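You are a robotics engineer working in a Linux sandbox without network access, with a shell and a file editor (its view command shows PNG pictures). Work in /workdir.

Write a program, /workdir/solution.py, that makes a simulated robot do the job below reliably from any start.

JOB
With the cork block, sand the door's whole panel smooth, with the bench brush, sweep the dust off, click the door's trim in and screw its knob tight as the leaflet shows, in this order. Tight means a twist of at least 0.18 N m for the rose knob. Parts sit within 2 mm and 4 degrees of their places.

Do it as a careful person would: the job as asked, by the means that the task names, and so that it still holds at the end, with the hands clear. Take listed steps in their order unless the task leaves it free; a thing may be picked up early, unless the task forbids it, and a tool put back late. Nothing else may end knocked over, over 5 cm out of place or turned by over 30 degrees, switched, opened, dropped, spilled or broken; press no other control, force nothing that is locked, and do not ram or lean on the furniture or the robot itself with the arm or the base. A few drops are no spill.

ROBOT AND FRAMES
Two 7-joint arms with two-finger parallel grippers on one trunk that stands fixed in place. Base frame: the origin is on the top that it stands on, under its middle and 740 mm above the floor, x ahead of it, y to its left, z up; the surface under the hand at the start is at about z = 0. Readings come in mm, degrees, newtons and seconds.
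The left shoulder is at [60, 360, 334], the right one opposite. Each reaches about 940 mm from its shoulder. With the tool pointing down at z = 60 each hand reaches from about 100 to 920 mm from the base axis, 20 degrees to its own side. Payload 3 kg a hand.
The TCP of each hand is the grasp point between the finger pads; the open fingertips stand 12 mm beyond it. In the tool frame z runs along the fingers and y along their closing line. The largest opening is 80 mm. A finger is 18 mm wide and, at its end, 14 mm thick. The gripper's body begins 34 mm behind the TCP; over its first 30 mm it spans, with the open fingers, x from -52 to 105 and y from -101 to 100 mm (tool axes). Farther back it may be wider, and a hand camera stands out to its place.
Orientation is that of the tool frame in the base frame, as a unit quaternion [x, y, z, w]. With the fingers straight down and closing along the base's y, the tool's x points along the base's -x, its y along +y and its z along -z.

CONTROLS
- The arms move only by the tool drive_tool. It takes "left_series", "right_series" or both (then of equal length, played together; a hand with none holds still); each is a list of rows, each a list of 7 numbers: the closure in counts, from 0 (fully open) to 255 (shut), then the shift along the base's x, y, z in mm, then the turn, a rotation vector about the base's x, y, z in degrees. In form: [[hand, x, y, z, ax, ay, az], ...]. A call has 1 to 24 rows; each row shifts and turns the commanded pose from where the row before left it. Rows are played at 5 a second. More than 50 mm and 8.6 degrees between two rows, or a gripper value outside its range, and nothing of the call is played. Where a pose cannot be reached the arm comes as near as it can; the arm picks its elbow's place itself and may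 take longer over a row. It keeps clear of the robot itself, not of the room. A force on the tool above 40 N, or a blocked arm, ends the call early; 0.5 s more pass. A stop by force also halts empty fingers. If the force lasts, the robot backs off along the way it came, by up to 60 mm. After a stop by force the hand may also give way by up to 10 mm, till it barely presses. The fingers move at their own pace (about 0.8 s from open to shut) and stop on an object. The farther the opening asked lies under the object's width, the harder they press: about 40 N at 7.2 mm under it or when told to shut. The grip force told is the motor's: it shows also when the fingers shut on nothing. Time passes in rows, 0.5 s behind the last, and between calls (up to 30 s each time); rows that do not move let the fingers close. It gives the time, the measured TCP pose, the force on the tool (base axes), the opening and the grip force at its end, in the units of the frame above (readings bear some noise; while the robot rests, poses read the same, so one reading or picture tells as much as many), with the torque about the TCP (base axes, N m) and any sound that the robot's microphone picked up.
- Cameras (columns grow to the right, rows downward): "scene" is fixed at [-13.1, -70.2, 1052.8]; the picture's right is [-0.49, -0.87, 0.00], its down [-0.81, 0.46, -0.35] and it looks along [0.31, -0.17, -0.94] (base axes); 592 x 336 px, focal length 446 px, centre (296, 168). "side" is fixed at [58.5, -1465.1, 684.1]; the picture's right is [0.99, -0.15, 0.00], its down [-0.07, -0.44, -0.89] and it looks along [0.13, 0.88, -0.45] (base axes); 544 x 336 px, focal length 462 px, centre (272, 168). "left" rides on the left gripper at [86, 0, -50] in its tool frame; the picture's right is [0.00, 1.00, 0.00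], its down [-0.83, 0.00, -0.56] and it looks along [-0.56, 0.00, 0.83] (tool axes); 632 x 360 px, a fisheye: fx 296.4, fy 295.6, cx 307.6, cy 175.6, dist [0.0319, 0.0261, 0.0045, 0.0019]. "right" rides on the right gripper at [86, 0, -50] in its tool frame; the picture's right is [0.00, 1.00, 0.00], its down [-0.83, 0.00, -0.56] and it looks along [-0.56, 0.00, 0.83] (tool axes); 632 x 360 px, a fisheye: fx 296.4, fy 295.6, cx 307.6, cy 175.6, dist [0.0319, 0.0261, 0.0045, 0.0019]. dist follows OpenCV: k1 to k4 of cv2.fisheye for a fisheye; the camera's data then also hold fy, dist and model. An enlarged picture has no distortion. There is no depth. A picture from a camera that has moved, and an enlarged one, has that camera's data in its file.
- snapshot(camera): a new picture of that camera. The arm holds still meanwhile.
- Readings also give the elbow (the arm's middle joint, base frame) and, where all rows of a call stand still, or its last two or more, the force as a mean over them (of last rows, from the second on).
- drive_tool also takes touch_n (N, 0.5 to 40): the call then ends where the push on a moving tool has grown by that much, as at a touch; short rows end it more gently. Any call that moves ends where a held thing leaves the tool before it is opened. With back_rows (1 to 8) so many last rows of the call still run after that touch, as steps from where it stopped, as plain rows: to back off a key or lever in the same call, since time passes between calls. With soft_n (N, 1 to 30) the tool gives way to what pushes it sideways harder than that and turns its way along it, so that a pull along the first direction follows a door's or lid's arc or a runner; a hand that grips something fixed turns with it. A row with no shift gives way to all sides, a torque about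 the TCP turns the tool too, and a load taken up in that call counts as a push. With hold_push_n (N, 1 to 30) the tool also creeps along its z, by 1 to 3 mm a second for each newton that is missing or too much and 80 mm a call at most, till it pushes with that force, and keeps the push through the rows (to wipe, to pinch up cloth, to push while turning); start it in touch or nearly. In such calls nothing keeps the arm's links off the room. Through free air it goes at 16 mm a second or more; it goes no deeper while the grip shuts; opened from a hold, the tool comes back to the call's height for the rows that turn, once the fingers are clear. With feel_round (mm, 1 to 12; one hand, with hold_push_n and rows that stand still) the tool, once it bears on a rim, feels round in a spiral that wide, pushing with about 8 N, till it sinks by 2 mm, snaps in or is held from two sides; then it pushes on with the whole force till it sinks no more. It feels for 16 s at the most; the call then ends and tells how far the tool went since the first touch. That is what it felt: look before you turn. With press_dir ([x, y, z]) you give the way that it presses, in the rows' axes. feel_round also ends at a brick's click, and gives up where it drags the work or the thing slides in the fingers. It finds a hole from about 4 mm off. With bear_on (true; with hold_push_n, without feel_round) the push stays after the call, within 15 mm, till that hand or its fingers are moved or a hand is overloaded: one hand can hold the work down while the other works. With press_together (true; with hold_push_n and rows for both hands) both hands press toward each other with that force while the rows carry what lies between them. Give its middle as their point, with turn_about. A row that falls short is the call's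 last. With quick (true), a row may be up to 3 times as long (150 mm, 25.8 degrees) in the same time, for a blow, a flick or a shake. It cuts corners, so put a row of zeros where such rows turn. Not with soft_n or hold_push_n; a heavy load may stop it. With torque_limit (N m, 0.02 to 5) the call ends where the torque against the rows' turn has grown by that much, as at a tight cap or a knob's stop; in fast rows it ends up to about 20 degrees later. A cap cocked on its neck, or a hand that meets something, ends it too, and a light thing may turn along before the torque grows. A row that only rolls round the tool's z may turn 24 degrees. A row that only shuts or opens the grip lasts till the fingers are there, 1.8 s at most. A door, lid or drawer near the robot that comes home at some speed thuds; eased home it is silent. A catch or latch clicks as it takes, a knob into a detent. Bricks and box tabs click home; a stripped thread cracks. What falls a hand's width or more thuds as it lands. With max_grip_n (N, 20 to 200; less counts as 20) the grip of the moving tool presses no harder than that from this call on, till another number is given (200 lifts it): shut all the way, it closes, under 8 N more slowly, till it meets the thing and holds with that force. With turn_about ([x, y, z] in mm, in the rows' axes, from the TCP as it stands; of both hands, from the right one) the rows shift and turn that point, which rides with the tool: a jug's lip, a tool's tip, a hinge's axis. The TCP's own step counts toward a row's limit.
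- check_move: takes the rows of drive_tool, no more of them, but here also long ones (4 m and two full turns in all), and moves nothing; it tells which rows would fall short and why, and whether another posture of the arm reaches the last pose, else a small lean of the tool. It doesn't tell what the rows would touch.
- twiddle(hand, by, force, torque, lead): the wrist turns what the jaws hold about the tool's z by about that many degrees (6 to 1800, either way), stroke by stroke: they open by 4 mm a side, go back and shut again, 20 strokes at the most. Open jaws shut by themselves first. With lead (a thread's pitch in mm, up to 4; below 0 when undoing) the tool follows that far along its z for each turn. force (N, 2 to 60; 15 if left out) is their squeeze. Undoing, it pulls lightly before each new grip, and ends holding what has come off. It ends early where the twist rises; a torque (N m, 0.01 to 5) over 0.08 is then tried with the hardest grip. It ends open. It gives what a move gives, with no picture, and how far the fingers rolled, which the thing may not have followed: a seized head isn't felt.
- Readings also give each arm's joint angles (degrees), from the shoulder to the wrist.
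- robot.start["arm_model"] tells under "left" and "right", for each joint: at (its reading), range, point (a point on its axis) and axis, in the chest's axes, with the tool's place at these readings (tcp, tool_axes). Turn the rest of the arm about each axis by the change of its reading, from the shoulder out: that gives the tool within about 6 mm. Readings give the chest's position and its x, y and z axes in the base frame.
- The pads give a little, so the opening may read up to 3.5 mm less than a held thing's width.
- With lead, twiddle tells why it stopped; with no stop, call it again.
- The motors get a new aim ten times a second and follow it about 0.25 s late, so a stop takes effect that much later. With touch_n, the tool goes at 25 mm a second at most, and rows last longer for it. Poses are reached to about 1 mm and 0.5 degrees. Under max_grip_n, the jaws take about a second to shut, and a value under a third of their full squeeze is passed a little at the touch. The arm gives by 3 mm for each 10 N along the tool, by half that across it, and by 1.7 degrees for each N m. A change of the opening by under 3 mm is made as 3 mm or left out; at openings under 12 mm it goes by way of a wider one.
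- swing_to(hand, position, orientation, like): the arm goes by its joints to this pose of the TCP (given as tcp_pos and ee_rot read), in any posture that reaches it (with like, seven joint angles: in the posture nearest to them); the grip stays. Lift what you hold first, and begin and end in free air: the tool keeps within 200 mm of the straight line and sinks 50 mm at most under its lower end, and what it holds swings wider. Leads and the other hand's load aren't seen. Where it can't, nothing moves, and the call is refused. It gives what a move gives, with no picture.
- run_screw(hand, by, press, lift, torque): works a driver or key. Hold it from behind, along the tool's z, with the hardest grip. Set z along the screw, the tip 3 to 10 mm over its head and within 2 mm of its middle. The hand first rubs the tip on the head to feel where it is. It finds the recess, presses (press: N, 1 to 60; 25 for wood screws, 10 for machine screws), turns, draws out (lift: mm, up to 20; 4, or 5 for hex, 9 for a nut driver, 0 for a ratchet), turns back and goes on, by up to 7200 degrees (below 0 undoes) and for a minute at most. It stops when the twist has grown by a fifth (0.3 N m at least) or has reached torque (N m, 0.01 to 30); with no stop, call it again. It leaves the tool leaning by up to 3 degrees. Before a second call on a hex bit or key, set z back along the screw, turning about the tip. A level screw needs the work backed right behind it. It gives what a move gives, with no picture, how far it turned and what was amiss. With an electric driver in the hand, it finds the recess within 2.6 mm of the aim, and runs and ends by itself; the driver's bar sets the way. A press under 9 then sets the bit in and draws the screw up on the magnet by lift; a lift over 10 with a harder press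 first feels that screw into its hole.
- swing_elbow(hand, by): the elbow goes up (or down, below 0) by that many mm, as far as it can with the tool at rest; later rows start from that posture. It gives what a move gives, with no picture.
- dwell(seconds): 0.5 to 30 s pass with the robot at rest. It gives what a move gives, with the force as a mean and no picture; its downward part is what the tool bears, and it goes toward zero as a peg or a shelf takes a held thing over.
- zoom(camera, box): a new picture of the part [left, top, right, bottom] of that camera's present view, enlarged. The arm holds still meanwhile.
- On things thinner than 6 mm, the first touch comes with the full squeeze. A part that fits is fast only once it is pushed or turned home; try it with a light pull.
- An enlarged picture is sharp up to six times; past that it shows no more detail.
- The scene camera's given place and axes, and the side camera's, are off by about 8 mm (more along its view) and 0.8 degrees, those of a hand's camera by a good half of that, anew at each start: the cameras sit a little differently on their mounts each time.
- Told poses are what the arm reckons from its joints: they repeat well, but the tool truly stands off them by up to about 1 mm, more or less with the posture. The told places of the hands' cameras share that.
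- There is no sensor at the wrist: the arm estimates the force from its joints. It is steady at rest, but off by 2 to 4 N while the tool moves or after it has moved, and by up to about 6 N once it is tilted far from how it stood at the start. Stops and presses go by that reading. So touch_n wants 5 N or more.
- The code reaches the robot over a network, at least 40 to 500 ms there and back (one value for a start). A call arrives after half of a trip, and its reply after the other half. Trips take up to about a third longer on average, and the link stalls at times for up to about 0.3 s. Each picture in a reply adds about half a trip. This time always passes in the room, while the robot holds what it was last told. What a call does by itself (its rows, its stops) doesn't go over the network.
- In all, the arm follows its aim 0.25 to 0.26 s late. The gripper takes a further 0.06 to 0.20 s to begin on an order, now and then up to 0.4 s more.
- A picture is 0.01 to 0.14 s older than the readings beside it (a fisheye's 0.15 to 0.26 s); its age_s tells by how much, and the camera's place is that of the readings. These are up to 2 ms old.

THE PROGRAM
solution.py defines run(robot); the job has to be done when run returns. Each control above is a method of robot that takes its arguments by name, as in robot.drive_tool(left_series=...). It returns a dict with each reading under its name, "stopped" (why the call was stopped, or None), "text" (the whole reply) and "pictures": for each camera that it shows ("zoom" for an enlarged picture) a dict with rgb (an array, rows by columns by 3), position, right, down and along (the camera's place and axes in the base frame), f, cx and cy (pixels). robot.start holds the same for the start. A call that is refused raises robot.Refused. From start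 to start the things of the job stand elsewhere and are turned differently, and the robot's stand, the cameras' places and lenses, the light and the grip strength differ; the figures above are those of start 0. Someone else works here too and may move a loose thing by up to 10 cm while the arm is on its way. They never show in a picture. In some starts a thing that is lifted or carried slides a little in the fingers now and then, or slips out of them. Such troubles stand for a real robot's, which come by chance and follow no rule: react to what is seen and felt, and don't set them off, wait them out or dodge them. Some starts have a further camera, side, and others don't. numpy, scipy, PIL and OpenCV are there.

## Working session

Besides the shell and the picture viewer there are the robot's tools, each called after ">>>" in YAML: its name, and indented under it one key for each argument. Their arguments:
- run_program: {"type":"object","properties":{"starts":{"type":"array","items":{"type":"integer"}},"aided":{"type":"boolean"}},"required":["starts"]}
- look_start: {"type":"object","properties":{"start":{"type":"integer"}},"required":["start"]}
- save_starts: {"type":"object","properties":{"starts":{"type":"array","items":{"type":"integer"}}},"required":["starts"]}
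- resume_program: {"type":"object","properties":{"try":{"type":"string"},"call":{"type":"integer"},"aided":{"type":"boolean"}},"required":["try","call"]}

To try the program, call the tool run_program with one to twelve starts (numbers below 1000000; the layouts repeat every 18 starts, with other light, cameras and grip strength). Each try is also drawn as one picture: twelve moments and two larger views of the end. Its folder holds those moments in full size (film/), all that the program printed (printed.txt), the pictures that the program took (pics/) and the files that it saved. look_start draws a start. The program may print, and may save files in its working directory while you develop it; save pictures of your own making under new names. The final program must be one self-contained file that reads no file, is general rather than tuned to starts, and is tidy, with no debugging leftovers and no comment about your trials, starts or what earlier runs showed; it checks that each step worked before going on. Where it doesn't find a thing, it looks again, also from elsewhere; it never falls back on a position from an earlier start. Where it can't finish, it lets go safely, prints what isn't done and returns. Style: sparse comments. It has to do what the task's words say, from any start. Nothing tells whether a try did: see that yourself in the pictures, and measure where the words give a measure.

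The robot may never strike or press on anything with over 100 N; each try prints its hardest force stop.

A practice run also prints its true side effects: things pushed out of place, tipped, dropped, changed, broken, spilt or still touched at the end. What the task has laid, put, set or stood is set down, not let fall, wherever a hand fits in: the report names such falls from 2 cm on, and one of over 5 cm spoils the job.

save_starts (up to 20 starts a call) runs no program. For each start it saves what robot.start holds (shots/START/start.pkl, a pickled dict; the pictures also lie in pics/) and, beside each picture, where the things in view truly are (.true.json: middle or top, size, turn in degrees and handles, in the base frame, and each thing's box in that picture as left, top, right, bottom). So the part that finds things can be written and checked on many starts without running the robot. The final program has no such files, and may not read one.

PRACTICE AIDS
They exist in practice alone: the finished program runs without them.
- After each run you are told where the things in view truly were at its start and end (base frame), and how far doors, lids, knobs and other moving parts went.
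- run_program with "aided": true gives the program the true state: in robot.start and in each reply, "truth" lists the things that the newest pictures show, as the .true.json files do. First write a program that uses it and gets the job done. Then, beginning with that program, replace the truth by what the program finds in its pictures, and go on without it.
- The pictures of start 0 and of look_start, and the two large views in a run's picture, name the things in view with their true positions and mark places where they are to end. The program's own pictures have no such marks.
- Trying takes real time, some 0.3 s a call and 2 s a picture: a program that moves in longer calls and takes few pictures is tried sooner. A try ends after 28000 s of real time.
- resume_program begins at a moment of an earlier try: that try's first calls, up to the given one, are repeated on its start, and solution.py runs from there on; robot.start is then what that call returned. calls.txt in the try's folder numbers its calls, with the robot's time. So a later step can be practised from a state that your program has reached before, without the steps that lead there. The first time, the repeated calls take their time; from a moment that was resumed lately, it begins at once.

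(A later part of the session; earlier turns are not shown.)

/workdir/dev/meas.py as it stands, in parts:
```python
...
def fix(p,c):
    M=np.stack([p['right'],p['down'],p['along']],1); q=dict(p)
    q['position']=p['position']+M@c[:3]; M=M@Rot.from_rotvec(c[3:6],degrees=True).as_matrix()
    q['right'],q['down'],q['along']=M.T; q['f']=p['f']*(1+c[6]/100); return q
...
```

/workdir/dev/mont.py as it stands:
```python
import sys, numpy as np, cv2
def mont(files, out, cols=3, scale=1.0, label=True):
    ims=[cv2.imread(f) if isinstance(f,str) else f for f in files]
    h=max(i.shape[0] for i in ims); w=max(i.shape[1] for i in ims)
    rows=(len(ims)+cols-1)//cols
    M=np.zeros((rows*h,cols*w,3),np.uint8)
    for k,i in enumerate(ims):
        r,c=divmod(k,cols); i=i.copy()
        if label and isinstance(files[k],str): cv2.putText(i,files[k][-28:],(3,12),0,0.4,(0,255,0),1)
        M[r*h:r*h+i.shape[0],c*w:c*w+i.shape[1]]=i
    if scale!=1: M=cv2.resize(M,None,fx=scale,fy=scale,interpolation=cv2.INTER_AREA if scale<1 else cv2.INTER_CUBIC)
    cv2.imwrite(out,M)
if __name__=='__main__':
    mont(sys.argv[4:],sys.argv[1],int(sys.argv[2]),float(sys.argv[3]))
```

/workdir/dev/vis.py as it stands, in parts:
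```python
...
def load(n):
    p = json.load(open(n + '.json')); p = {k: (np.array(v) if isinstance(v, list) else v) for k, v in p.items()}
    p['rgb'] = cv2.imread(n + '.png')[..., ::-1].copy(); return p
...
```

View /workdir/dev/m1.png

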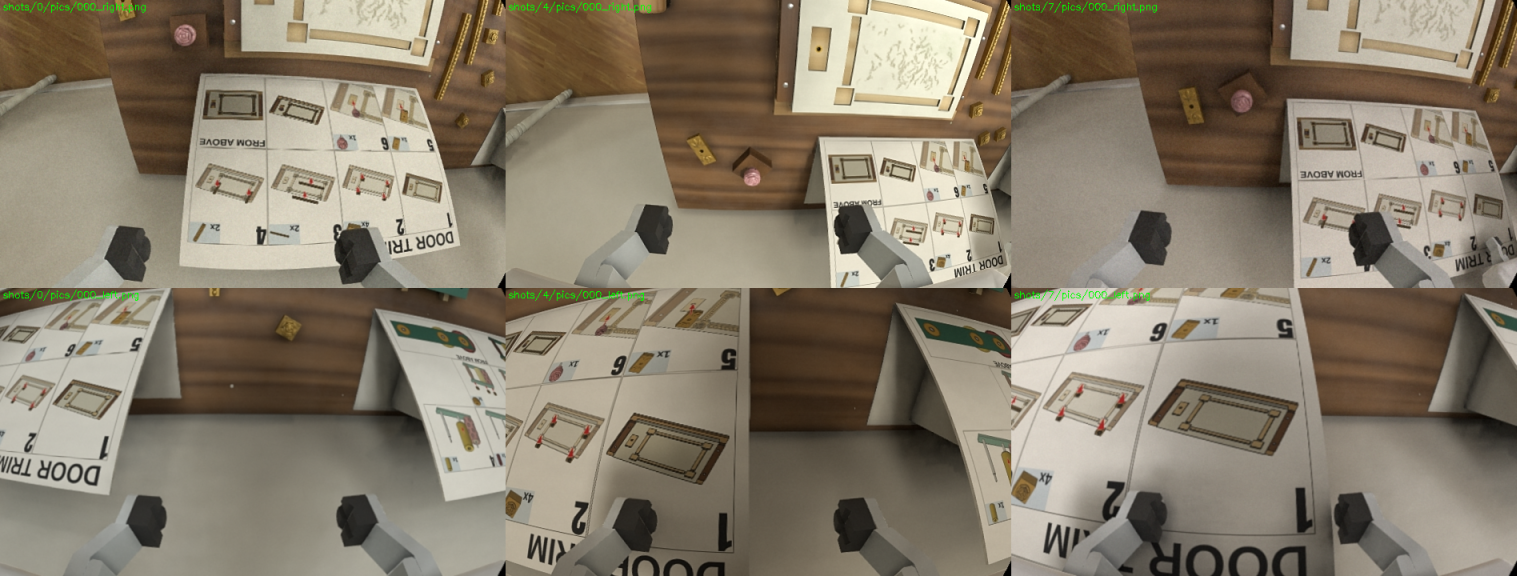

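```bash
cd /workdir; tail -n +30 runs/003_start0/solution.py; python3 -c "
import numpy as np; np.set_printoptions(precision=2,suppress=True); print(np.load('dev/ba.npy')[:25])"; cd runs/003_start0; python3 ../../dev/mont.py ../../dev/m1.png 4 0.6 door0.png rose1.png short1.png plate1.png cork0.png cork1.png brush1.png knob1.png
```

```text
def save(name, pic):
    cv2.imwrite(name + '.png', pic['rgb'][..., ::-1])
    json.dump({k: (v.tolist() if hasattr(v, 'tolist') else v) for k, v in pic.items() if k != 'rgb'}, open(name + '.json', 'w'))

CAM = np.array([86, 0, -50.])
def view(a, target, dist, yaw, tilt):
    R = down(yaw, 34.1 - tilt)
    along = R.apply([-0.56, 0, 0.828])
    p = np.array(target) - along * dist - R.apply(CAM)
    a.go(p, R); a.go(p, R); 
    return p
def run(robot):
    a = Arm(robot, 'right'); l = Arm(robot, 'left')
    o = l.go([420, 380, 380])
    k = 0
    def shot(name, half=150):
        o = robot.zoom(camera='right', box=[307 - half, 176 - half, 307 + half, 176 + half]); save(name, o['pictures']['zoom'])
        print(name, a.p, a.o['right_joint angles'])
    a.go([350, -400, 330], down())
    for yaw, tilt, dist in [(0, 5, 330), (0, 34, 300), (45, 20, 300), (90, 10, 320), (90, 34, 260), (0, 15, 260), (-45, 20, 300), (-90, 10, 320), (-90, 34, 260)]:
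        view(a, [335, -310, 30], dist, yaw, tilt); shot(f'door{k}', 170); k += 1
    a.go([350, -400, 280], down())
    for nm, t in [('pocket', [266, -174, 30]), ('rose', [358, 31, 10]), ('short', [261, 24, 10]), ('knob', [409, -561, 30]), ('plate', [346, -671, 6]), ('cork', [285, -575, 20]), ('brush', [218, -677, 25])]:
        for j, (yaw, tilt) in enumerate([(0, 5), (20, 50)]):
            a.go([a.p[0], a.p[1], 200]); a.go([t[0], t[1], 200])
            view(a, t, 190 if nm not in ('cork', 'brush') else 230, yaw, tilt); shot(f'{nm}{j}', 50 if nm in ('pocket', 'rose', 'knob') else 95)
    a.go([a.p[0], a.p[1], 250], down())
    a.go([350, -100, 330], down())
    a.go([350, 100, 330], down())
    o = robot.snapshot(camera='right'); save('left_side', o['pictures']['right'])
    o = robot.snapshot(camera='side'); save('side', o['pictures']['side'])
[   2.02   -3.86   10.1     0.07   -0.23   -0.23    0.15  335.9  -282.97
   30.46   -0.12   -0.02   -0.03   73.96  111.96   31.28  185.15   15.31
  109.19  162.97   67.25   29.25  209.91 -195.82  137.74]
```

View /workdir/dev/m1.png

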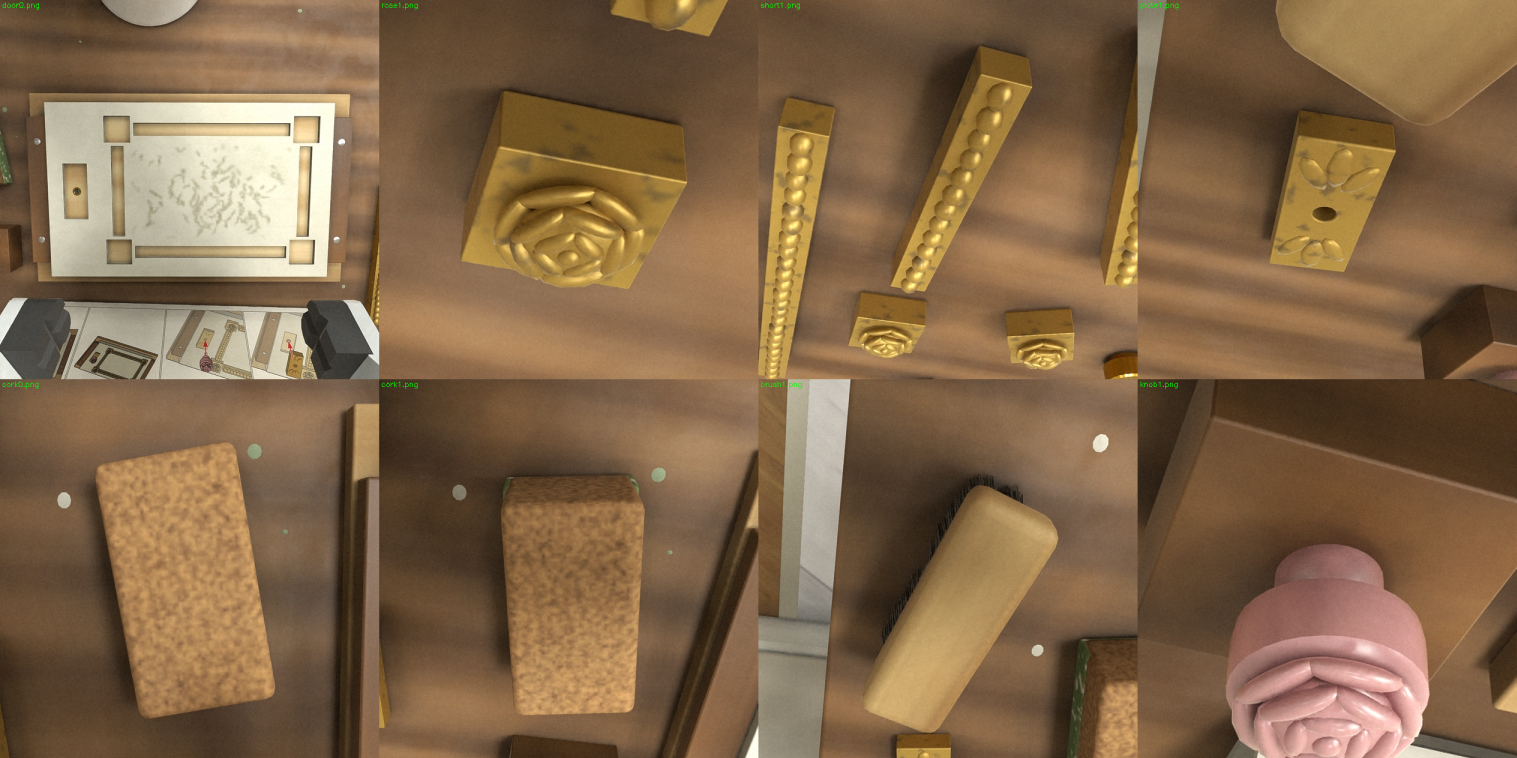

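```bash
mkdir -p /workdir/src; cd /workdir; cat > src/a_base.py <<'EOF'
"""Sand and sweep the door's panel, click its trim in and screw its knob on.

Poses are 4x4 matrices in the base frame (mm, degrees). A hand's frame has its origin at the TCP,
z up out of the wrist, y along the closing line and x pointing away from the hand's camera.
"""
from itertools import product

import cv2
import numpy as np
from numpy.linalg import inv, norm
from scipy.ndimage import gaussian_filter1d, map_coordinates
from scipy.optimize import least_squares
from scipy.spatial.transform import Rotation as Rot

# Length, width and height of each kind of thing; its frame lies in the middle of its underside.
SIZE = {'rose': (30, 30, 12), 'long strip': (184, 14, 12), 'short strip': (108, 14, 12), 'plate': (66, 28, 10),
        'cork block': (96, 54, 40), 'brush': (104, 36, 50), 'knob': (31, 31, 50), 'holder': (56, 56, 26)}
# The door's frame lies on the middle of its panel; the knob's end is towards -y.
DOOR = (-105, 105, -196, 144)
DOOR_HEIGHT, POCKET_DEPTH, PLAY = 30, 5, 1.25
POCKETS = ([('rose', x, y, 0) for y in (-112, 112) for x in (-74, 74)]
           + [('long strip', x, 0, 90) for x in (-74, 74)]
           + [('short strip', 0, y, 0) for y in (-112, 112)] + [('plate', 0, -163, 0)])
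FLIP = np.diag([-1.0, 1.0, -1.0])
CAMERA, GAZE = np.array([-86.0, 0.0, 50.0]), np.array([0.56, 0.0, -0.828])
FINGERTIP = 12
FOLDED, STRETCHED = 232, 700


class Failed(Exception):
    """A step could not be done."""


def pose(p=(0, 0, 0), yaw=0.0, pitch=0.0, roll=0.0):
    T = np.eye(4)
    T[:3, :3] = Rot.from_euler('ZYX', [yaw, pitch, roll], degrees=True).as_matrix()
    T[:3, 3] = p
    return T


def nudge(v):
    return pose(v[:3], *v[3:6])


def angles(T):
    return Rot.from_matrix(T[:3, :3]).as_euler('ZYX', degrees=True)


def carry(T, points):
    return np.asarray(points, float) @ T[:3, :3].T + T[:3, 3]


def raised(T, dz):
    return pose((0, 0, dz)) @ T


def wrap(angle, period=360):
    return (angle + period / 2) % period - period / 2


def corners(x0, x1, y0, y1, z0, z1):
    return np.array(list(product((x0, x1), (y0, y1), (z0, z1))), float)


def seat(pocket):
    """Frame of a pocket's mouth in the door's frame."""
    return pose((pocket[1], pocket[2], 0), pocket[3])
EOF
cat > src/b_view.py <<'EOF'


class View:
    """A picture from a hand's camera, with the mounting error of that camera taken out."""

    def __init__(self, picture, error, hand):
        self.picture, self.rgb, self.hand = picture, picture['rgb'], hand
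        self.told = np.eye(4)
        self.told[:3] = np.stack([picture[k] for k in ('right', 'down', 'along', 'position')], 1)
        self.frame = self.told @ nudge(error)

    def project(self, points):
        c = self.picture
        x, y, z = np.moveaxis(carry(inv(self.frame), points), -1, 0)
        if 'dist' in c:
            r = np.hypot(x, y) + 1e-9
            t = np.arctan2(r, z)
            scale = t * np.polyval([*c['dist'][::-1], 1], t * t) / r
        else:
            scale = 1 / np.maximum(z, 1e-3)
        return np.stack([c['cx'] + c['f'] * scale * x, c['cy'] + c.get('fy', c['f']) * scale * y], -1)

    def inside(self, uv, margin=0):
        return ((uv > margin) & (uv < np.array(self.rgb.shape[1::-1]) - 1 - margin)).all(-1)

    def flat(self, image, frame, half, step):
        """The image laid onto the xy plane of a frame; rows run along y and columns along x."""
        x, y = np.meshgrid(*[np.arange(-round(h / step), round(h / step) + 1) * step for h in half])
        uv = self.project(carry(frame, np.stack([x, y, 0 * x], -1))).astype(np.float32)
        return cv2.remap(image, uv[..., 0], uv[..., 1], cv2.INTER_LINEAR)

    def edges(self, image, lines, reach):
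        """Where the image rises most steeply across each model line, within reach mm of it."""
        points, tangents, outward = lines
        uv = self.project(points)
        along = self.project(points + tangents) - uv
        along /= norm(along, axis=1)[:, None]
        across = along[:, ::-1] * [-1, 1]
        across *= np.sign(((self.project(points + outward) - uv) * across).sum(1))[:, None]
        per_mm = self.picture['f'] / norm(points - self.frame[:3, 3], axis=1)
        span = np.maximum(reach * per_mm, 4)
        offsets = np.linspace(-1, 1, 61) * span[:, None]
        at = (uv[:, None, None] + offsets[..., None, None] * across[:, None, None]
              + np.arange(-3, 4)[:, None] * along[:, None, None])
        profile = map_coordinates(image, [at[..., 1], at[..., 0]], order=1).mean(2)
        slope = gaussian_filter1d(profile, 2, axis=1, order=1)
        peak = np.clip((slope * np.hamming(121)[30:91]).argmax(1), 1, 59)
        before, top, after = (slope[np.arange(len(peak)), peak + k] for k in (-1, 0, 1))
        shift = np.clip(0.5 * (before - after) / np.minimum(before - 2 * top + after, -1e-9), -1, 1)
        found = uv + across * ((peak + shift - 30) * span / 30)[:, None]
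        good = self.inside(uv, span[:, None] + 4) & (peak > 2) & (peak < 58) & (top > 0.25 * np.percentile(top, 75))
        return found, across / per_mm[:, None], good

    def misfit(self, points, seen):
        found, across, good = seen
        return ((self.project(points) - found) * across).sum(1) * good


def place_lines(T, lines):
    return carry(T, lines[0]), lines[1] @ T[:3, :3].T, lines[2] @ T[:3, :3].T


def side_lines(x0, x1, y0, y1, sign, gap):
    """Points along a rectangle with its tangents and normals."""
    rows = []
    for a, b in (((x0, y0), (x1, y0)), ((x1, y0), (x1, y1)), ((x1, y1), (x0, y1)), ((x0, y1), (x0, y0))):
        a, b = np.array([*a, 0.0]), np.array([*b, 0.0])
        length = norm(b - a)
        t = (b - a) / length
        rows += [(a + s * t, t, sign * np.cross(t, (0, 0, 1))) for s in np.linspace(2.5, length - 2.5, int(length / gap) + 3)]
    return tuple(np.array(rows).transpose(1, 0, 2))


def pocket_lines(pocket, gap):
    length, width = (np.array(SIZE[pocket[0]][:2]) + PLAY) / 2
    return place_lines(seat(pocket), side_lines(-length, length, -width, width, 1, gap))


def join(all_lines):
    return tuple(np.concatenate(column) for column in zip(*all_lines))


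def blue(view):
    return view.rgb[..., 2].astype(np.float32)


def match(view, image, template, frame, half, step, yaws):
    """Best score and pose of a template on the xy plane of a frame."""
    flat = view.flat(image, frame, (half, half), step)
    middle = (len(flat) - 1) / 2
    best = (-np.inf, None)
    for yaw in yaws:
        turned = cv2.warpAffine(flat, cv2.getRotationMatrix2D((middle, middle), yaw, 1), flat.shape[::-1])
        _, score, _, at = cv2.minMaxLoc(cv2.matchTemplate(turned, template, cv2.TM_CCOEFF_NORMED))
        if score > best[0]:
            x, y = (np.array(at) + (np.array(template.shape[::-1]) - 1) / 2 - middle) * step
            best = (score, frame @ pose(yaw=yaw) @ pose((x, y, 0)))
    return best


def door_template(step):
    x, y = np.meshgrid(np.arange(-120, 121, step), np.arange(-210, 211, step))
    template = ((x > DOOR[0]) & (x < DOOR[1]) & (y > DOOR[2]) & (y < DOOR[3])).astype(np.float32)
    for pocket in POCKETS:
        local = carry(inv(seat(pocket)), np.stack([x, y, 0 * x], -1))
        template[(abs(local[..., :2]) < np.array(SIZE[pocket[0]][:2]) / 2).all(-1)] = 0.3
    return template


def fit_pose(view, image, lines_at, start, sigma, reaches):
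    """Move a model until its lines lie on the picture's edges; gives its pose and the edges that agree."""
    v = np.zeros(6)
    for reach in reaches:
        lines = lines_at(start @ nudge(v))
        seen = view.edges(image, place_lines(start @ nudge(v), lines), reach)

        def residuals(v):
            return np.r_[view.misfit(carry(start @ nudge(v), lines[0]), seen), 0.1 * v / sigma]
        v = least_squares(residuals, v, loss='cauchy', f_scale=reach / 5, max_nfev=15).x
    found, across, good = seen
    return start @ nudge(v), (found, across, good & (abs(residuals(v)[:-6]) < reaches[-1] / 3))


def calibrate(views, door, firmness):
    """The door's pose and the camera's mounting error, from several views of the empty pockets."""
    lines = join([pocket_lines(pocket, 12) for pocket in POCKETS])
    sights = []
    for view in views:
        _, rough = match(view, blue(view), door_template(2), door, 250, 2, (-3, -1, 1, 3))
        _, seen = fit_pose(view, blue(view), lambda _: lines, rough, np.array([9, 9, 9, 2, 1, 1]), (7, 5, 3, 2, 1.2))
        if seen[2].mean() > 0.5:
            sights.append((view, seen))
    if len(sights) < 3:
        raise Failed('the door could not be measured')

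    def residuals(v):
        points = carry(door @ nudge(v[6:12]), lines[0])
        out = [v[:6] * 0.01, v[6:12] * firmness, v[12:] * np.tile([1, 1, 1, 8, 8, 8], len(sights))]
        for (view, seen), sag in zip(sights, v[12:].reshape(-1, 6)):
            view.frame = view.told @ nudge(v[:6]) @ nudge(sag)
            out.append(view.misfit(points, seen))
        return np.concatenate(out)
    v = least_squares(residuals, np.zeros(12 + 6 * len(sights)), max_nfev=20).x
    return door @ nudge(v[6:12]), v[:6]
EOF
cat > src/c_arm.py <<'EOF'


class Arm:
    def __init__(self, robot, side):
        self.robot, self.side = robot, side
        self.shoulder = np.add(robot.start['arm_model'][side]['point'][1], robot.start['chest position'])
        self.error = np.zeros(6)
        self.closure = 0
        self.read(robot.start)

    def read(self, reply):
        self.reply = reply
        self.pose = pose(reply[self.side + '_tcp_pos'])
        self.pose[:3, :3] = Rot.from_quat(reply[self.side + '_ee_rot']).as_matrix() @ FLIP
        self.width = reply[self.side + '_grip_width']
        self.force = np.array(reply[self.side + '_contact_force'])
        self.joints = np.array(reply[self.side + '_joint angles'])
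        return reply

    def bearing(self, p):
        return np.degrees(np.arctan2(p[1] - self.shoulder[1], p[0] - self.shoulder[0]))

    def stretch(self, T):
        """Distance from shoulder to wrist with the elbow up, and the hand's twist off the arm's plane."""
        x, y, z = (carry(T, (0, 0, 207)) - self.shoulder) @ T[:3, :3]
        return np.hypot(np.hypot(x, y) - 88, z), np.degrees(np.arctan2(y, x))

    def unfolded(self, T):
        """The pose, pushed away from the shoulder as far as the elbow needs."""
        outward = pose(carry(pose(yaw=self.bearing(T[:3, 3])), (2, 0, 0)))
        while self.stretch(T)[0] < FOLDED:
            T = outward @ T
        return T

    def play(self, rows, **options):
        series = [[self.closure, *map(float, row)] for row in rows]
        for i in range(0, len(series), 24):
            self.read(self.robot.drive_tool(**{self.side + '_series': series[i:i + 24]}, **options))
            if self.reply['stopped']:
                break
        return self.reply

    def move(self, target, step=40, detour=False, **options):
        """Go straight to a pose; with detour, bow round the space too near the shoulder."""
        ends = np.array([[*T[:3, 3], *angles(T)] for T in (self.pose, target)])
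        for end in ends:
            end[3] = self.bearing(end) + wrap(end[3] - self.bearing(end))
        change = ends[1] - ends[0]
        count = int(max(norm(change[:3]) / step, norm(change[3:]) / 7.5)) + 1
        path = [nudge(v) for v in np.linspace(*ends, count + 1)]
        if detour:
            path[1:-1] = map(self.unfolded, path[1:-1])
        rows = []
        for a, b in zip(path, path[1:]):
            row = np.r_[b[:3, 3] - a[:3, 3], Rot.from_matrix(b[:3, :3] @ a[:3, :3].T).as_rotvec(degrees=True)]
            parts = int(norm(row[:3]) / 49) + 1
            rows += [row / parts] * parts
        return self.play(rows + [np.zeros(6)], **options)

    def open_to(self, width):
        self.closure = int(np.clip(255 * (1 - width / 80), 0, 255))
        self.play([np.zeros(6)])

    def aim(self, point, distance, yaw, pitch):
        """The hand's pose from which its camera looks at a point."""
        T = pose(yaw=yaw, pitch=pitch)
        T[:3, 3] = point - carry(T, CAMERA + distance * GAZE)
        return self.unfolded(T)

    def snapshot(self):
        reply = self.read(self.robot.snapshot(camera=self.side))
        return View(reply['pictures'][self.side], self.error, self.pose)

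    def zoom(self, points):
        """An enlarged picture that takes in these points."""
        lens = self.robot.start['pictures'][self.side]
        view = View(lens, self.error, self.pose)
        view.frame = self.pose @ inv(self.mount) @ view.frame
        uv = view.project(points)
        size = np.array(lens['rgb'].shape[1::-1])
        half = np.minimum(max(np.ptp(uv, axis=0).max() / 2, 50), size / 2)
        middle = np.clip((uv.min(0) + uv.max(0)) / 2, half, size - half)
        reply = self.read(self.robot.zoom(camera=self.side, box=[int(v) for v in (*(middle - half), *(middle + half))]))
        return View(reply['pictures']['zoom'], self.error, self.pose)
EOF
sed -i 's/        self.read(robot.start)\n//' src/c_arm.py
python3 - <<'EOF'
s=open('/workdir/src/c_arm.py').read()
s=s.replace("        self.read(robot.start)\n","        self.read(robot.start)\n        self.mount = self.pose\n",1)
open('/workdir/src/c_arm.py','w').write(s)
EOF
cat > /tmp/tail.py <<'EOF'

import pickle, time
def keep(name, view):
    pickle.dump((view.picture, view.hand), open(name + '.pkl', 'wb'))
def run(robot):
    np.set_printoptions(precision=2, suppress=True, linewidth=170)
    L, R = Arm(robot, 'left'), Arm(robot, 'right')
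    for a in (L, R):
        T = a.pose.copy(); T[2, 3] = 360; a.move(T)
    L.move(pose((400, 60, 340), 0, 30), detour=True)
    keep('ls', L.snapshot()); keep('lz', L.zoom(corners(150, 620, -200, 260, 0, 0)))
    L.move(pose((380, 330, 380), 0, 20), detour=True)
    R.move(pose((380, -430, 340), 0, 30), detour=True)
    v = R.snapshot(); keep('rs', v)
    t = time.process_time()
    score, door = match(v, blue(v), door_template(3), pose((350, -330, 30)), 420, 3, range(0, 360, 4))
    print('door', score, door[:3, 3], angles(door), time.process_time() - t)
    box = carry(door, corners(*DOOR, 0, 0))
    views = []
    for yaw, pitch, d in ((0, 30, 300), (0, 0, 330), (70, 10, 330), (60, 35, 280), (-70, 10, 330), (-60, 35, 280)):
        R.move(R.aim(carry(door, (0, -25, 0)), d, yaw, pitch), detour=True)
        views.append(R.zoom(box)); keep('rc%d' % len(views), views[-1]); print(R.pose[:3, 3], R.joints.round())
    t = time.process_time()
    door, R.error = calibrate(views, door, 0.01)
    print('right', door[:3, 3], angles(door), R.error, time.process_time() - t)
    R.move(R.aim((370, -600, 0), 400, 0, 30), detour=True)
    keep('ts', R.snapshot()); keep('tz', R.zoom(corners(120, 620, -740, -470, 0, 0)))
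    R.move(pose((330, -640, 320), -30, 20), detour=True)
    views = []
    for yaw, pitch, d in ((-60, 25, 300), (-20, 5, 330), (-110, 0, 300), (-110, 25, 250)):
        L.move(L.aim(carry(door, (0, -10, 0)), d, yaw, pitch), detour=True)
        views.append(L.zoom(box)); keep('lc%d' % len(views), views[-1]); print(L.pose[:3, 3], L.joints.round())
    door2, L.error = calibrate(views, door, 1)
    print('left', door2[:3, 3], angles(door2), L.error)
    L.move(pose((400, 60, 340), 0, 30), detour=True)
    pickle.dump((door, door2, R.error, L.error, [(t['name'], t['centre'], t['yaw']) for t in robot.start.get('truth', [])]), open('cal.pkl', 'wb'))
EOF
cat src/a_base.py src/b_view.py src/c_arm.py /tmp/tail.py > solution.py
```

```text
(no output)
```

>>> run_program:
  starts: [0,7]
  aided: true

```text
start 0: the program crashed; ended at 4 s after 4 calls; force stops 0; side effects: none; picture: runs/016_start0/film.png
truly, at the start (base frame, mm): cork block middle [285.0, -575.0, 20.0], turned 10.0 degrees; rough door paint middle [335.0, -284.0, 31.0], turned -90.0 degrees; bench brush middle [218.0, -677.0, 25.0], turned -18.0 degrees; door dust middle [335.0, -284.0, 31.0], turned -90.0 degrees; leaf backplate middle [346.0, -671.0, 6.0], turned -82.0 degrees; corner rose middle [345.0, 103.0, 10.0], turned -61.0 degrees; corner rose middle [358.0, 31.0, 10.0], turned -85.0 degrees; corner rose middle [562.0, 47.0, 10.0], turned -117.0 degrees; corner rose middle [448.0, 72.0, 10.0], turned -59.0 degrees; long beading strip middle [421.0, -60.0, 8.0], turned -3.0 degrees; long beading strip middle [334.0, -18.0, 8.0], turned 4.0 degrees; short beading strip middle [261.0, 24.0, 8.0], turned -86.0 degrees; short beading strip middle [233.0, 80.0, 8.0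], turned -64.0 degrees; rose knob middle [409.0, -561.0, 33.0], turned -90.0 degrees; door leaflet middle [585.0, -343.0, 133.0], turned -92.0 degrees; knob holder middle [409.0, -561.0, 13.0], turned -90.0 degrees
truly, at the end (base frame, mm): cork block middle [285.0, -575.0, 20.0], turned 10.0 degrees; rough door paint middle [335.0, -284.0, 31.0], turned -90.0 degrees; bench brush middle [218.0, -677.0, 25.0], turned -18.0 degrees; door dust middle [335.0, -284.0, 31.0], turned -90.0 degrees; leaf backplate middle [346.0, -671.0, 6.0], turned -82.0 degrees; corner rose middle [345.0, 103.0, 10.0], turned -61.0 degrees; corner rose middle [358.0, 31.0, 10.0], turned -85.0 degrees; corner rose middle [562.0, 47.0, 10.0], turned -117.0 degrees; corner rose middle [448.0, 72.0, 10.0], turned -59.0 degrees; long beading strip middle [421.0, -60.0, 8.0], turned -3.0 degrees; long beading strip middle [334.0, -18.0, 8.0], turned 4.0 degrees; short beading strip middle [261.0, 24.0, 8.0], turned -86.0 degrees; short beading strip middle [233.0, 80.0, 8.0], turned -64.0 degrees; rose knob middle [409.0, -561.0, 33.0], turned -90.0 degrees; door leaflet middle [585.0, -343.0, 133.0], turned -92.0 degrees; thumb nut middle [365.0, 165.0, 7.0], turned 0.0 degrees
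Traceback (most recent call last):
  File "solution.py", line 307, in run
    keep('ls', L.snapshot()); keep('lz', L.zoom(corners(150, 620, -200, 260, 0, 0)))
               ~~~~~~~~~~^^
  File "solution.py", line 283, in snapshot
    reply = self.read(self.robot.snapshot(camera=self.side))
  File "solution.py", line 225, in read
    self.pose = pose(reply[self.side + '_tcp_pos'])
                     ~~~~~^^^^^^^^^^^^^^^^^^^^^^^^
KeyError: 'left_tcp_pos'

start 7: the program crashed; ended at 7 s after 4 calls; force stops 0; side effects: none; picture: runs/016_start7/film.png
truly, at the start (base frame, mm): cork block middle [281.0, -568.0, 20.0], turned -10.0 degrees; rough door paint middle [335.0, -284.0, 31.0], turned -90.0 degrees; bench brush middle [194.0, -677.0, 25.0], turned -8.0 degrees; door dust middle [335.0, -284.0, 31.0], turned -90.0 degrees; leaf backplate middle [525.0, -637.0, 6.0], turned -82.0 degrees; corner rose middle [377.0, 98.0, 10.0], turned -82.0 degrees; corner rose middle [474.0, -30.0, 10.0], turned -83.0 degrees; corner rose middle [464.0, 134.0, 10.0], turned -121.0 degrees; corner rose middle [434.0, 60.0, 10.0], turned -77.0 degrees; long beading strip middle [364.0, -80.0, 8.0], turned -1.0 degrees; long beading strip middle [319.0, -39.0, 8.0], turned 4.0 degrees; short beading strip middle [277.0, 23.0, 8.0], turned -88.0 degrees; short beading strip middle [186.0, 79.0, 8.0], turned -110.0 degrees; rose knob middle [500.0, -549.0, 33.0], turned -60.0 degrees; door leaflet middle [610.0, -268.0, 133.0], turned -90.0 degrees; knob holder middle [500.0, -549.0, 13.0], turned -60.0 degrees
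truly, at the end (base frame, mm): cork block middle [281.0, -568.0, 20.0], turned -10.0 degrees; rough door paint middle [335.0, -284.0, 31.0], turned -90.0 degrees; bench brush middle [194.0, -677.0, 25.0], turned -8.0 degrees; door dust middle [335.0, -284.0, 31.0], turned -90.0 degrees; leaf backplate middle [525.0, -637.0, 6.0], turned -82.0 degrees; corner rose middle [377.0, 98.0, 10.0], turned -82.0 degrees; corner rose middle [474.0, -30.0, 10.0], turned -83.0 degrees; corner rose middle [464.0, 134.0, 10.0], turned -121.0 degrees; corner rose middle [434.0, 60.0, 10.0], turned -77.0 degrees; long beading strip middle [364.0, -80.0, 8.0], turned -1.0 degrees; long beading strip middle [319.0, -39.0, 8.0], turned 4.0 degrees; short beading strip middle [277.0, 23.0, 8.0], turned -88.0 degrees; short beading strip middle [186.0, 79.0, 8.0], turned -110.0 degrees; rose knob middle [500.0, -549.0, 33.0], turned -60.0 degrees; thumb nut middle [365.0, 165.0, 7.0], turned 0.0 degrees; knob holder middle [500.0, -549.0, 13.0], turned -60.0 degrees
Traceback (most recent call last):
  File "solution.py", line 307, in run
    keep('ls', L.snapshot()); keep('lz', L.zoom(corners(150, 620, -200, 260, 0, 0)))
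               ~~~~~~~~~~^^
  File "solution.py", line 283, in snapshot
    reply = self.read(self.robot.snapshot(camera=self.side))
  File "solution.py", line 225, in read
    self.pose = pose(reply[self.side + '_tcp_pos'])
                     ~~~~~^^^^^^^^^^^^^^^^^^^^^^^^
KeyError: 'left_tcp_pos'
```

```bash
cd /workdir; cat runs/003_start0/door2.json; echo; cat runs/016_start0/pics/*left.json | head -c 1500; python3 - <<'EOF'
import pickle, numpy as np
from scipy.spatial.transform import Rotation as Rot
np.set_printoptions(precision=4,suppress=True)
for i in range(4):
  s=pickle.load(open(f'/workdir/shots/{i}/start.pkl','rb'))
  for h in ('left','right'):
    p=s['pictures'][h]; R=Rot.from_quat(s[h+'_ee_rot']).as_matrix()
    print(R.T@(p['position']-s[h+'_tcp_pos']), R.T@p['along'], p['f'],p['fy'],p['cx'],p['cy'],p['rgb'].shape)
EOF
```

```text
{"position": [263.1, -381.6, 313.7], "right": [-0.7063, 0.7079, -0.0065], "down": [0.664, 0.6656, 0.3407], "along": [0.2455, 0.2363, -0.9402], "f": 444.0, "cx": 317.2, "cy": 314.8, "age_s": 0.242}
{"position": [497.4, -14.6, 379.5], "right": [-0.0016, 1.0, -0.0015], "down": [0.8276, 0.0022, 0.5614], "along": [0.5614, -0.0003, -0.8275], "f": 296.4, "cx": 307.6, "cy": 175.6, "fy": 295.6, "dist": [0.0319, 0.0261, 0.0045, 0.0019], "model": "fisheye", "age_s": 0.185}{"position": [350.6, 59.5, 426.0], "right": [0.0014, 1.0, -0.0004], "down": [0.9972, -0.0013, 0.0737], "along": [0.0737, -0.0005, -0.9972], "f": 296.4, "cx": 307.6, "cy": 175.6, "fy": 295.6, "dist": [0.0319, 0.0261, 0.0045, 0.0019], "model": "fisheye", "age_s": 0.185}[ 86.0015  -0.256  -49.9992] [-0.5614 -0.0009  0.8275] 296.4 295.6 307.6 175.6 (360, 632, 3)
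[ 85.2006   0.334  -51.0987] [-0.562  -0.0007  0.8272] 296.4 295.6 307.6 175.6 (360, 632, 3)
[ 86.1002   0.6    -49.9723] [-0.5611  0.0015  0.8277] 296.4 295.6 307.6 175.6 (360, 632, 3)
[ 87.3  -0.1 -51.1] [-0.5619  0.001   0.8272] 296.4 295.6 307.6 175.6 (360, 632, 3)
[ 86.4   0.4 -50. ] [-0.5625  0.001   0.8268] 296.4 295.6 307.6 175.6 (360, 632, 3)
[ 87.0989  -0.5726 -50.8011] [-0.5634  0.0001  0.8262] 296.4 295.6 307.6 175.6 (360, 632, 3)
[ 85.8   0.  -49.6] [-0.5613  0.      0.8276] 296.4 295.6 307.6 175.6 (360, 632, 3)
[ 86.    0.8 -51. ] [-0.5607  0.0006  0.8281] 296.4 295.6 307.6 175.6 (360, 632, 3)
```

```bash
cd /workdir; python3 - <<'EOF'
import json,re,numpy as np
np.set_printoptions(precision=2,suppress=True)
for l in open('runs/003_start0/printed.txt'):
    m=re.match(r'(\w+) \[([^\]]*)\]',l)
    if not m: continue
    p=json.load(open(f'runs/003_start0/{m[1]}.json')); t=np.array(m[2].split(),float)
    M=np.array([p['right'],p['down'],p['along']]); print(m[1],M@(t-p['position']))
EOF
```

```text
door0 [-0.42 41.87 90.55]
door1 [-0.45 41.81 90.21]
door2 [ 0.4  41.86 90.37]
door3 [ 0.8  42.56 90.78]
door4 [ 0.63 42.39 89.91]
door5 [-0.49 41.88 90.51]
door6 [-0.58 42.64 90.01]
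door7 [-0.73 43.39 90.83]
door8 [-0.62 43.17 90.93]
pocket0 [-0.49 42.   90.59]
pocket1 [ 0.11 41.84 89.83]
rose0 [-0.52 42.02 90.6 ]
rose1 [ 0.03 41.86 89.94]
short0 [-0.33 42.13 90.75]
short1 [-0.   41.76 89.79]
knob0 [ 0.45 41.7  90.07]
knob1 [-0.07 41.97 89.97]
plate0 [-0.2  41.96 90.47]
plate1 [-0.02 41.74 89.92]
cork0 [-0.57 42.24 90.54]
cork1 [-0.52 41.86 90.39]
brush0 [-0.52 42.19 90.6 ]
brush1 [-0.47 41.78 89.97]
```

```bash
cd /workdir; python3 - <<'EOF'
import json,re,numpy as np
np.set_printoptions(precision=2,suppress=True)
A=[];b=[]
for l in open('runs/003_start0/printed.txt'):
    m=re.match(r'(\w+) \[([^\]]*)\]',l)
    if not m: continue
    p=json.load(open(f'runs/003_start0/{m[1]}.json')); t=np.array(m[2].split(),float)
    M=np.array([p['right'],p['down'],p['along']]); A.append(np.c_[M.T,np.eye(3)]); b.append(t-p['position'])
A=np.concatenate(A);b=np.concatenate(b); x=np.linalg.lstsq(A,b,rcond=None)[0]; print(x); print((A@x-b).reshape(-1,3).T)
EOF
```

```text
[ 0.09 42.92 90.08 -0.8  -0.46 -0.58]
[[ 0.2   0.09  0.05 -0.09 -0.26  0.1  -0.14  0.01 -0.1   0.06  0.23  0.04
  -0.07 -0.09  0.07  0.22 -0.22  0.1  -0.01 -0.16 -0.09 -0.11  0.18]
 [ 0.04  0.07 -0.04 -0.24  0.08  0.13 -0.19  0.13  0.22  0.12 -0.28  0.15
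  -0.13 -0.05 -0.04 -0.58 -0.07 -0.16 -0.05  0.21  0.26  0.16  0.24]
 [-0.02  0.07  0.05  0.17 -0.42  0.11 -0.55  0.08 -0.02  0.02 -0.23  0.03
   0.13  0.17  0.13  0.16  0.07 -0.09  0.21 -0.08  0.17 -0.01 -0.18]]
```

```bash
cd /workdir; python3 - <<'EOF'
s=open('src/c_arm.py').read()
s=s.replace("        self.mount = self.pose\n","")
s=s.replace("""        reply = self.read(self.robot.snapshot(camera=self.side))
        return View(reply['pictures'][self.side], self.error, self.pose)""","""        return View(self.robot.snapshot(camera=self.side)['pictures'][self.side], self.pose, self.error)""")
s=s.replace("""        view = View(lens, self.error, self.pose)
        view.frame = self.pose @ inv(self.mount) @ view.frame
""","""        view = View(lens, self.pose, self.error)
        view.frame = self.pose @ MOUNT @ nudge(self.error)
""")
s=s.replace("""        reply = self.read(self.robot.zoom(camera=self.side, box=[int(v) for v in (*(middle - half), *(middle + half))]))
        return View(reply['pictures']['zoom'], self.error, self.pose)""","""        reply = self.robot.zoom(camera=self.side, box=[int(v) for v in (*(middle - half), *(middle + half))])
        return View(reply['pictures']['zoom'], self.pose, self.error)""")
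s=s.replace("point - carry(T, CAMERA + distance * GAZE)","point - carry(T @ MOUNT, (0, 0, distance))")
open('src/c_arm.py','w').write(s)
s=open('src/a_base.py').read()
s=s.replace("CAMERA, GAZE = np.array([-86.0, 0.0, 50.0]), np.array([0.56, 0.0, -0.828])\n","MOUNT = np.array([[0, 0.8275, 0.5614, -86], [1, 0, 0, 0], [0, 0.5614, -0.8275, 50], [0, 0, 0, 1]])\n")
open('src/a_base.py','w').write(s)
s=open('src/b_view.py').read()
s=s.replace("""    def __init__(self, picture, error, hand):
        self.picture, self.rgb, self.hand = picture, picture['rgb'], hand
        self.told = np.eye(4)
        self.told[:3] = np.stack([picture[k] for k in ('right', 'down', 'along', 'position')], 1)
        self.frame = self.told @ nudge(error)
""","""    def __init__(self, picture, hand, error):
        self.picture, self.rgb, self.hand = picture, picture['rgb'], hand.copy()
        axes = np.stack([picture[k] for k in ('right', 'down', 'along')], 1)
        self.hand[:3, :3] = Rot.from_matrix(axes @ MOUNT[:3, :3].T).as_matrix()
        self.frame = self.hand @ MOUNT @ nudge(error)
""")
s=s.replace("view.frame = view.told @ nudge(v[:6])","view.frame = view.hand @ MOUNT @ nudge(v[:6])")
open('src/b_view.py','w').write(s)
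EOF
cat src/a_base.py src/b_view.py src/c_arm.py /tmp/tail.py > solution.py
```

```text
(no output)
```

>>> run_program:
  starts: [0,7]
  aided: true

```text
start 0: the program ran to its end; ended at 47 s after 33 calls; force stops 0; side effects: none; picture: runs/017_start0/film.png
truly, at the start (base frame, mm): cork block middle [285.0, -575.0, 20.0], turned 10.0 degrees; rough door paint middle [335.0, -284.0, 31.0], turned -90.0 degrees; bench brush middle [218.0, -677.0, 25.0], turned -18.0 degrees; door dust middle [335.0, -284.0, 31.0], turned -90.0 degrees; leaf backplate middle [346.0, -671.0, 6.0], turned -82.0 degrees; corner rose middle [345.0, 103.0, 10.0], turned -61.0 degrees; corner rose middle [358.0, 31.0, 10.0], turned -85.0 degrees; corner rose middle [562.0, 47.0, 10.0], turned -117.0 degrees; corner rose middle [448.0, 72.0, 10.0], turned -59.0 degrees; long beading strip middle [421.0, -60.0, 8.0], turned -3.0 degrees; long beading strip middle [334.0, -18.0, 8.0], turned 4.0 degrees; short beading strip middle [261.0, 24.0, 8.0], turned -86.0 degrees; short beading strip middle [233.0, 80.0, 8.0], turned -64.0 degrees; rose knob middle [409.0, -561.0, 33.0], turned -90.0 degrees; door leaflet middle [585.0, -343.0, 133.0], turned -92.0 degrees; knob holder middle [409.0, -561.0, 13.0], turned -90.0 degrees
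truly, at the end (base frame, mm): cork block middle [285.0, -575.0, 20.0], turned 10.0 degrees; rough door paint middle [335.0, -284.0, 31.0], turned -90.0 degrees; bench brush middle [218.0, -677.0, 25.0], turned -18.0 degrees; door dust middle [335.0, -284.0, 31.0], turned -90.0 degrees; leaf backplate middle [346.0, -671.0, 6.0], turned -82.0 degrees; corner rose middle [345.0, 103.0, 10.0], turned -61.0 degrees; corner rose middle [358.0, 31.0, 10.0], turned -85.0 degrees; corner rose middle [562.0, 47.0, 10.0], turned -117.0 degrees; corner rose middle [448.0, 72.0, 10.0], turned -59.0 degrees; long beading strip middle [421.0, -60.0, 8.0], turned -3.0 degrees; long beading strip middle [334.0, -18.0, 8.0], turned 4.0 degrees; short beading strip middle [261.0, 24.0, 8.0], turned -86.0 degrees; short beading strip middle [233.0, 80.0, 8.0], turned -64.0 degrees; rose knob middle [409.0, -561.0, 33.0], turned -90.0 degrees; knob holder middle [409.0, -561.0, 13.0], turned -90.0 degrees; thumb nut middle [365.0, 165.0, 7.0], turned 0.0 degrees
door 0.7893112897872925 [ 338. -276.   30.] [0. 0. 0.] 0.111581718
[ 364.7 -300.4  242.5] [ -6. -16.  14. 147.   7.  78.   3.]
[ 330.4 -272.   253.4] [  3. -46.  17. 170.  16.  56.   6.]
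[ 317.2 -355.4  267.3] [  7. -50.  -0. 170. -10.  64. -58.]
[ 360.7 -261.   219.2] [  7. -13.  21. 149. -14.  73. -25.]
[ 317.5 -245.1  268. ] [ -6. -50.  25. 168.  33.  66.  65.]
[ 360.8 -340.9  219.9] [-15. -19.   4. 157.  29.  70.  32.]
right [ 334.91 -283.31   30.03] [-0.11  0.04  0.02] [ 2.08 -3.64 10.01 -0.25 -0.23  0.07] 0.546521761
[ 340.  -281.1  247.8] [ 61.  64.  14.  28.  -9. 113.  10.]
[ 260.8 -265.8  260.5] [60. 25. 13. 95. -1. 64. 53.]
[ 362.8 -216.9  227.8] [ 42.  25.  23. 102. -12.  55. -40.]
[ 329.7 -309.3  195. ] [ 54.  68.  50.  41. -56. 106. -26.]
left [ 335.35 -283.77   30.15] [ 0.51 -0.02 -0.26] [-3.68  1.34 -0.92 -0.55  0.1  -0.09]

start 7: the program ran to its end; ended at 61 s after 33 calls; force stops 0; side effects: none; picture: runs/017_start7/film.png
truly, at the start (base frame, mm): cork block middle [281.0, -568.0, 20.0], turned -10.0 degrees; rough door paint middle [335.0, -284.0, 31.0], turned -90.0 degrees; bench brush middle [194.0, -677.0, 25.0], turned -8.0 degrees; door dust middle [335.0, -284.0, 31.0], turned -90.0 degrees; leaf backplate middle [525.0, -637.0, 6.0], turned -82.0 degrees; corner rose middle [377.0, 98.0, 10.0], turned -82.0 degrees; corner rose middle [474.0, -30.0, 10.0], turned -83.0 degrees; corner rose middle [464.0, 134.0, 10.0], turned -121.0 degrees; corner rose middle [434.0, 60.0, 10.0], turned -77.0 degrees; long beading strip middle [364.0, -80.0, 8.0], turned -1.0 degrees; long beading strip middle [319.0, -39.0, 8.0], turned 4.0 degrees; short beading strip middle [277.0, 23.0, 8.0], turned -88.0 degrees; short beading strip middle [186.0, 79.0, 8.0], turned -110.0 degrees; rose knob middle [500.0, -549.0, 33.0], turned -60.0 degrees; door leaflet middle [610.0, -268.0, 133.0], turned -90.0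 degrees; knob holder middle [500.0, -549.0, 13.0], turned -60.0 degrees
truly, at the end (base frame, mm): cork block middle [281.0, -568.0, 20.0], turned -10.0 degrees; rough door paint middle [335.0, -284.0, 31.0], turned -90.0 degrees; bench brush middle [194.0, -677.0, 25.0], turned -8.0 degrees; door dust middle [335.0, -284.0, 31.0], turned -90.0 degrees; leaf backplate middle [525.0, -637.0, 6.0], turned -82.0 degrees; corner rose middle [377.0, 98.0, 10.0], turned -82.0 degrees; corner rose middle [474.0, -30.0, 10.0], turned -83.0 degrees; corner rose middle [464.0, 134.0, 10.0], turned -121.0 degrees; corner rose middle [434.0, 60.0, 10.0], turned -77.0 degrees; long beading strip middle [364.0, -80.0, 8.0], turned -1.0 degrees; long beading strip middle [319.0, -39.0, 8.0], turned 4.0 degrees; short beading strip middle [277.0, 23.0, 8.0], turned -88.0 degrees; short beading strip middle [186.0, 79.0, 8.0], turned -110.0 degrees; rose knob middle [500.0, -549.0, 33.0], turned -60.0 degrees; thumb nut middle [365.0, 165.0, 7.0], turned 0.0 degrees; thumb nut middle [305.0, 165.0, 7.0], turned 0.0 degrees
door 0.8614798784255981 [ 332. -279.   30.] [0. 0. 0.] 0.10740682400000001
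[ 359.8 -303.8  242.1] [-11. -17.  19. 148.   8.  79.   1.]
[ 329.2 -273.   253.4] [ -2. -48.  23. 170.  20.  57.   3.]
[ 316.7 -358.4  267.3] [  2. -50.   4. 170.  -7.  65. -62.]
[ 354.5 -264.   219.7] [  0. -15.  28. 150. -13.  73. -27.]
[ 312.2 -248.3  266.1] [-11. -54.  30. 168.  37.  69.  62.]
[ 354.2 -344.4  220.3] [-22. -21.  11. 158.  30.  71.  30.]
right [ 334.26 -284.     28.97] [ 0.06  0.08 -0.14] [-1.36  0.94  5.4  -0.43 -0.01 -0.24] 0.6603686649999999
[ 339.5 -282.3  247.3] [ 61.  66.  16.  24. -10. 115.  10.]
[ 260.1 -266.4  259.5] [57. 25. 16. 95. -3. 64. 54.]
[ 362.6 -217.4  227.4] [ 39.  26.  26. 102. -14.  55. -39.]
[ 331.7 -302.9  196.8] [ 53.  60.  39.  52. -44.  97. -26.]
left [ 335.02 -283.6    29.03] [-0.19 -0.07 -0.  ] [ 3.58  3.25 -2.72  0.21 -0.17  0.35]
```

```bash
cd /workdir; python3 - <<'EOF'
s=open('/tmp/tail.py').read()
s=s.replace("((-60, 25, 300), (-20, 5, 330), (-110, 0, 300), (-110, 25, 250))","((-10, 30, 280), (0, 0, 330), (-110, 0, 300), (-70, 10, 250))")
s=s.replace("L.aim(carry(door, (0, -10, 0))","L.aim(carry(door, (0, 20, 0))")
s=s.replace("; print(R.pose[:3, 3], R.joints.round())","").replace("; print(L.pose[:3, 3], L.joints.round())","")
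open('/tmp/tail.py','w').write(s)
EOF
cat src/a_base.py src/b_view.py src/c_arm.py /tmp/tail.py > solution.py
python3 - <<'EOF'
import json,glob
for i in range(18):
    seen={}
    for f in glob.glob(f'/workdir/shots/{i}/pics/*.true.json'):
        d=json.load(open(f)); d=d if isinstance(d,list) else d.get('things',d)
        for t in d: seen[(t['name'],tuple(t['centre']))]=t
    print(i,' '.join(f"{n.split()[-1][:5]}{int(c[0])},{int(c[1])},{int(t['yaw'])}" for (n,c),t in sorted(seen.items()) if n in('cork block','bench brush','leaf backplate','rose knob','door leaflet')))
EOF
```

```text
0 brush218,-677,-18 block285,-575,10 leafl585,-343,-92 backp346,-671,-82 knob409,-561,-90
1 brush310,-656,-3 block337,-560,4 leafl581,-269,-90 backp487,-629,-90 knob464,-559,-66
2 brush304,-669,-5 block289,-582,18 leafl592,-255,-93 backp421,-576,-103 knob505,-575,-87
3 brush245,-667,16 block208,-550,-24 leafl575,-255,-87 backp365,-677,-83 knob514,-568,-92
4 brush225,-677,-6 block178,-587,28 leafl602,-209,-90 backp534,-641,-66 knob569,-544,-129
5 brush192,-659,-9 block189,-558,-6 leafl580,-227,-92 backp360,-608,-80 knob460,-581,-88
6 brush295,-648,-12 block280,-562,10 leafl597,-238,-91 backp426,-660,-106 knob510,-580,-70
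7 brush194,-677,-8 block281,-568,-10 leafl610,-268,-90 backp525,-637,-82 knob500,-549,-60
8 brush298,-690,1 block399,-558,-2 leafl570,-275,-91 backp375,-636,-91 knob529,-581,-117
9 brush161,-609,29 block309,-590,17 leafl590,-245,-96 backp561,-619,-88 knob496,-539,-76
10 brush287,-666,8 block283,-570,-8 leafl591,-301,-85 backp434,-651,-72 knob479,-571,-81
11 brush300,-681,-9 block231,-572,-6 leafl583,-328,-88 backp504,-604,-75 knob401,-581,-82
12 brush291,-654,12 block173,-580,-4 leafl576,-306,-90 backp353,-556,-72 knob480,-562,-91
13 brush405,-577,28 block242,-591,-5 leafl587,-199,-92 backp493,-676,-98 knob527,-487,-99
14 brush313,-670,-19 block203,-561,-5 leafl591,-199,-90 backp451,-676,-79 knob555,-563,-123
15 brush258,-682,0 block359,-586,-10 leafl577,-288,-88 backp487,-644,-98 knob486,-576,-103
16 brush270,-669,14 block307,-575,-2 leafl590,-367,-88 backp520,-655,-125 knob413,-580,-94
17 brush278,-671,9 block384,-557,1 leafl608,-221,-88 backp521,-631,-102 knob546,-531,-122
```

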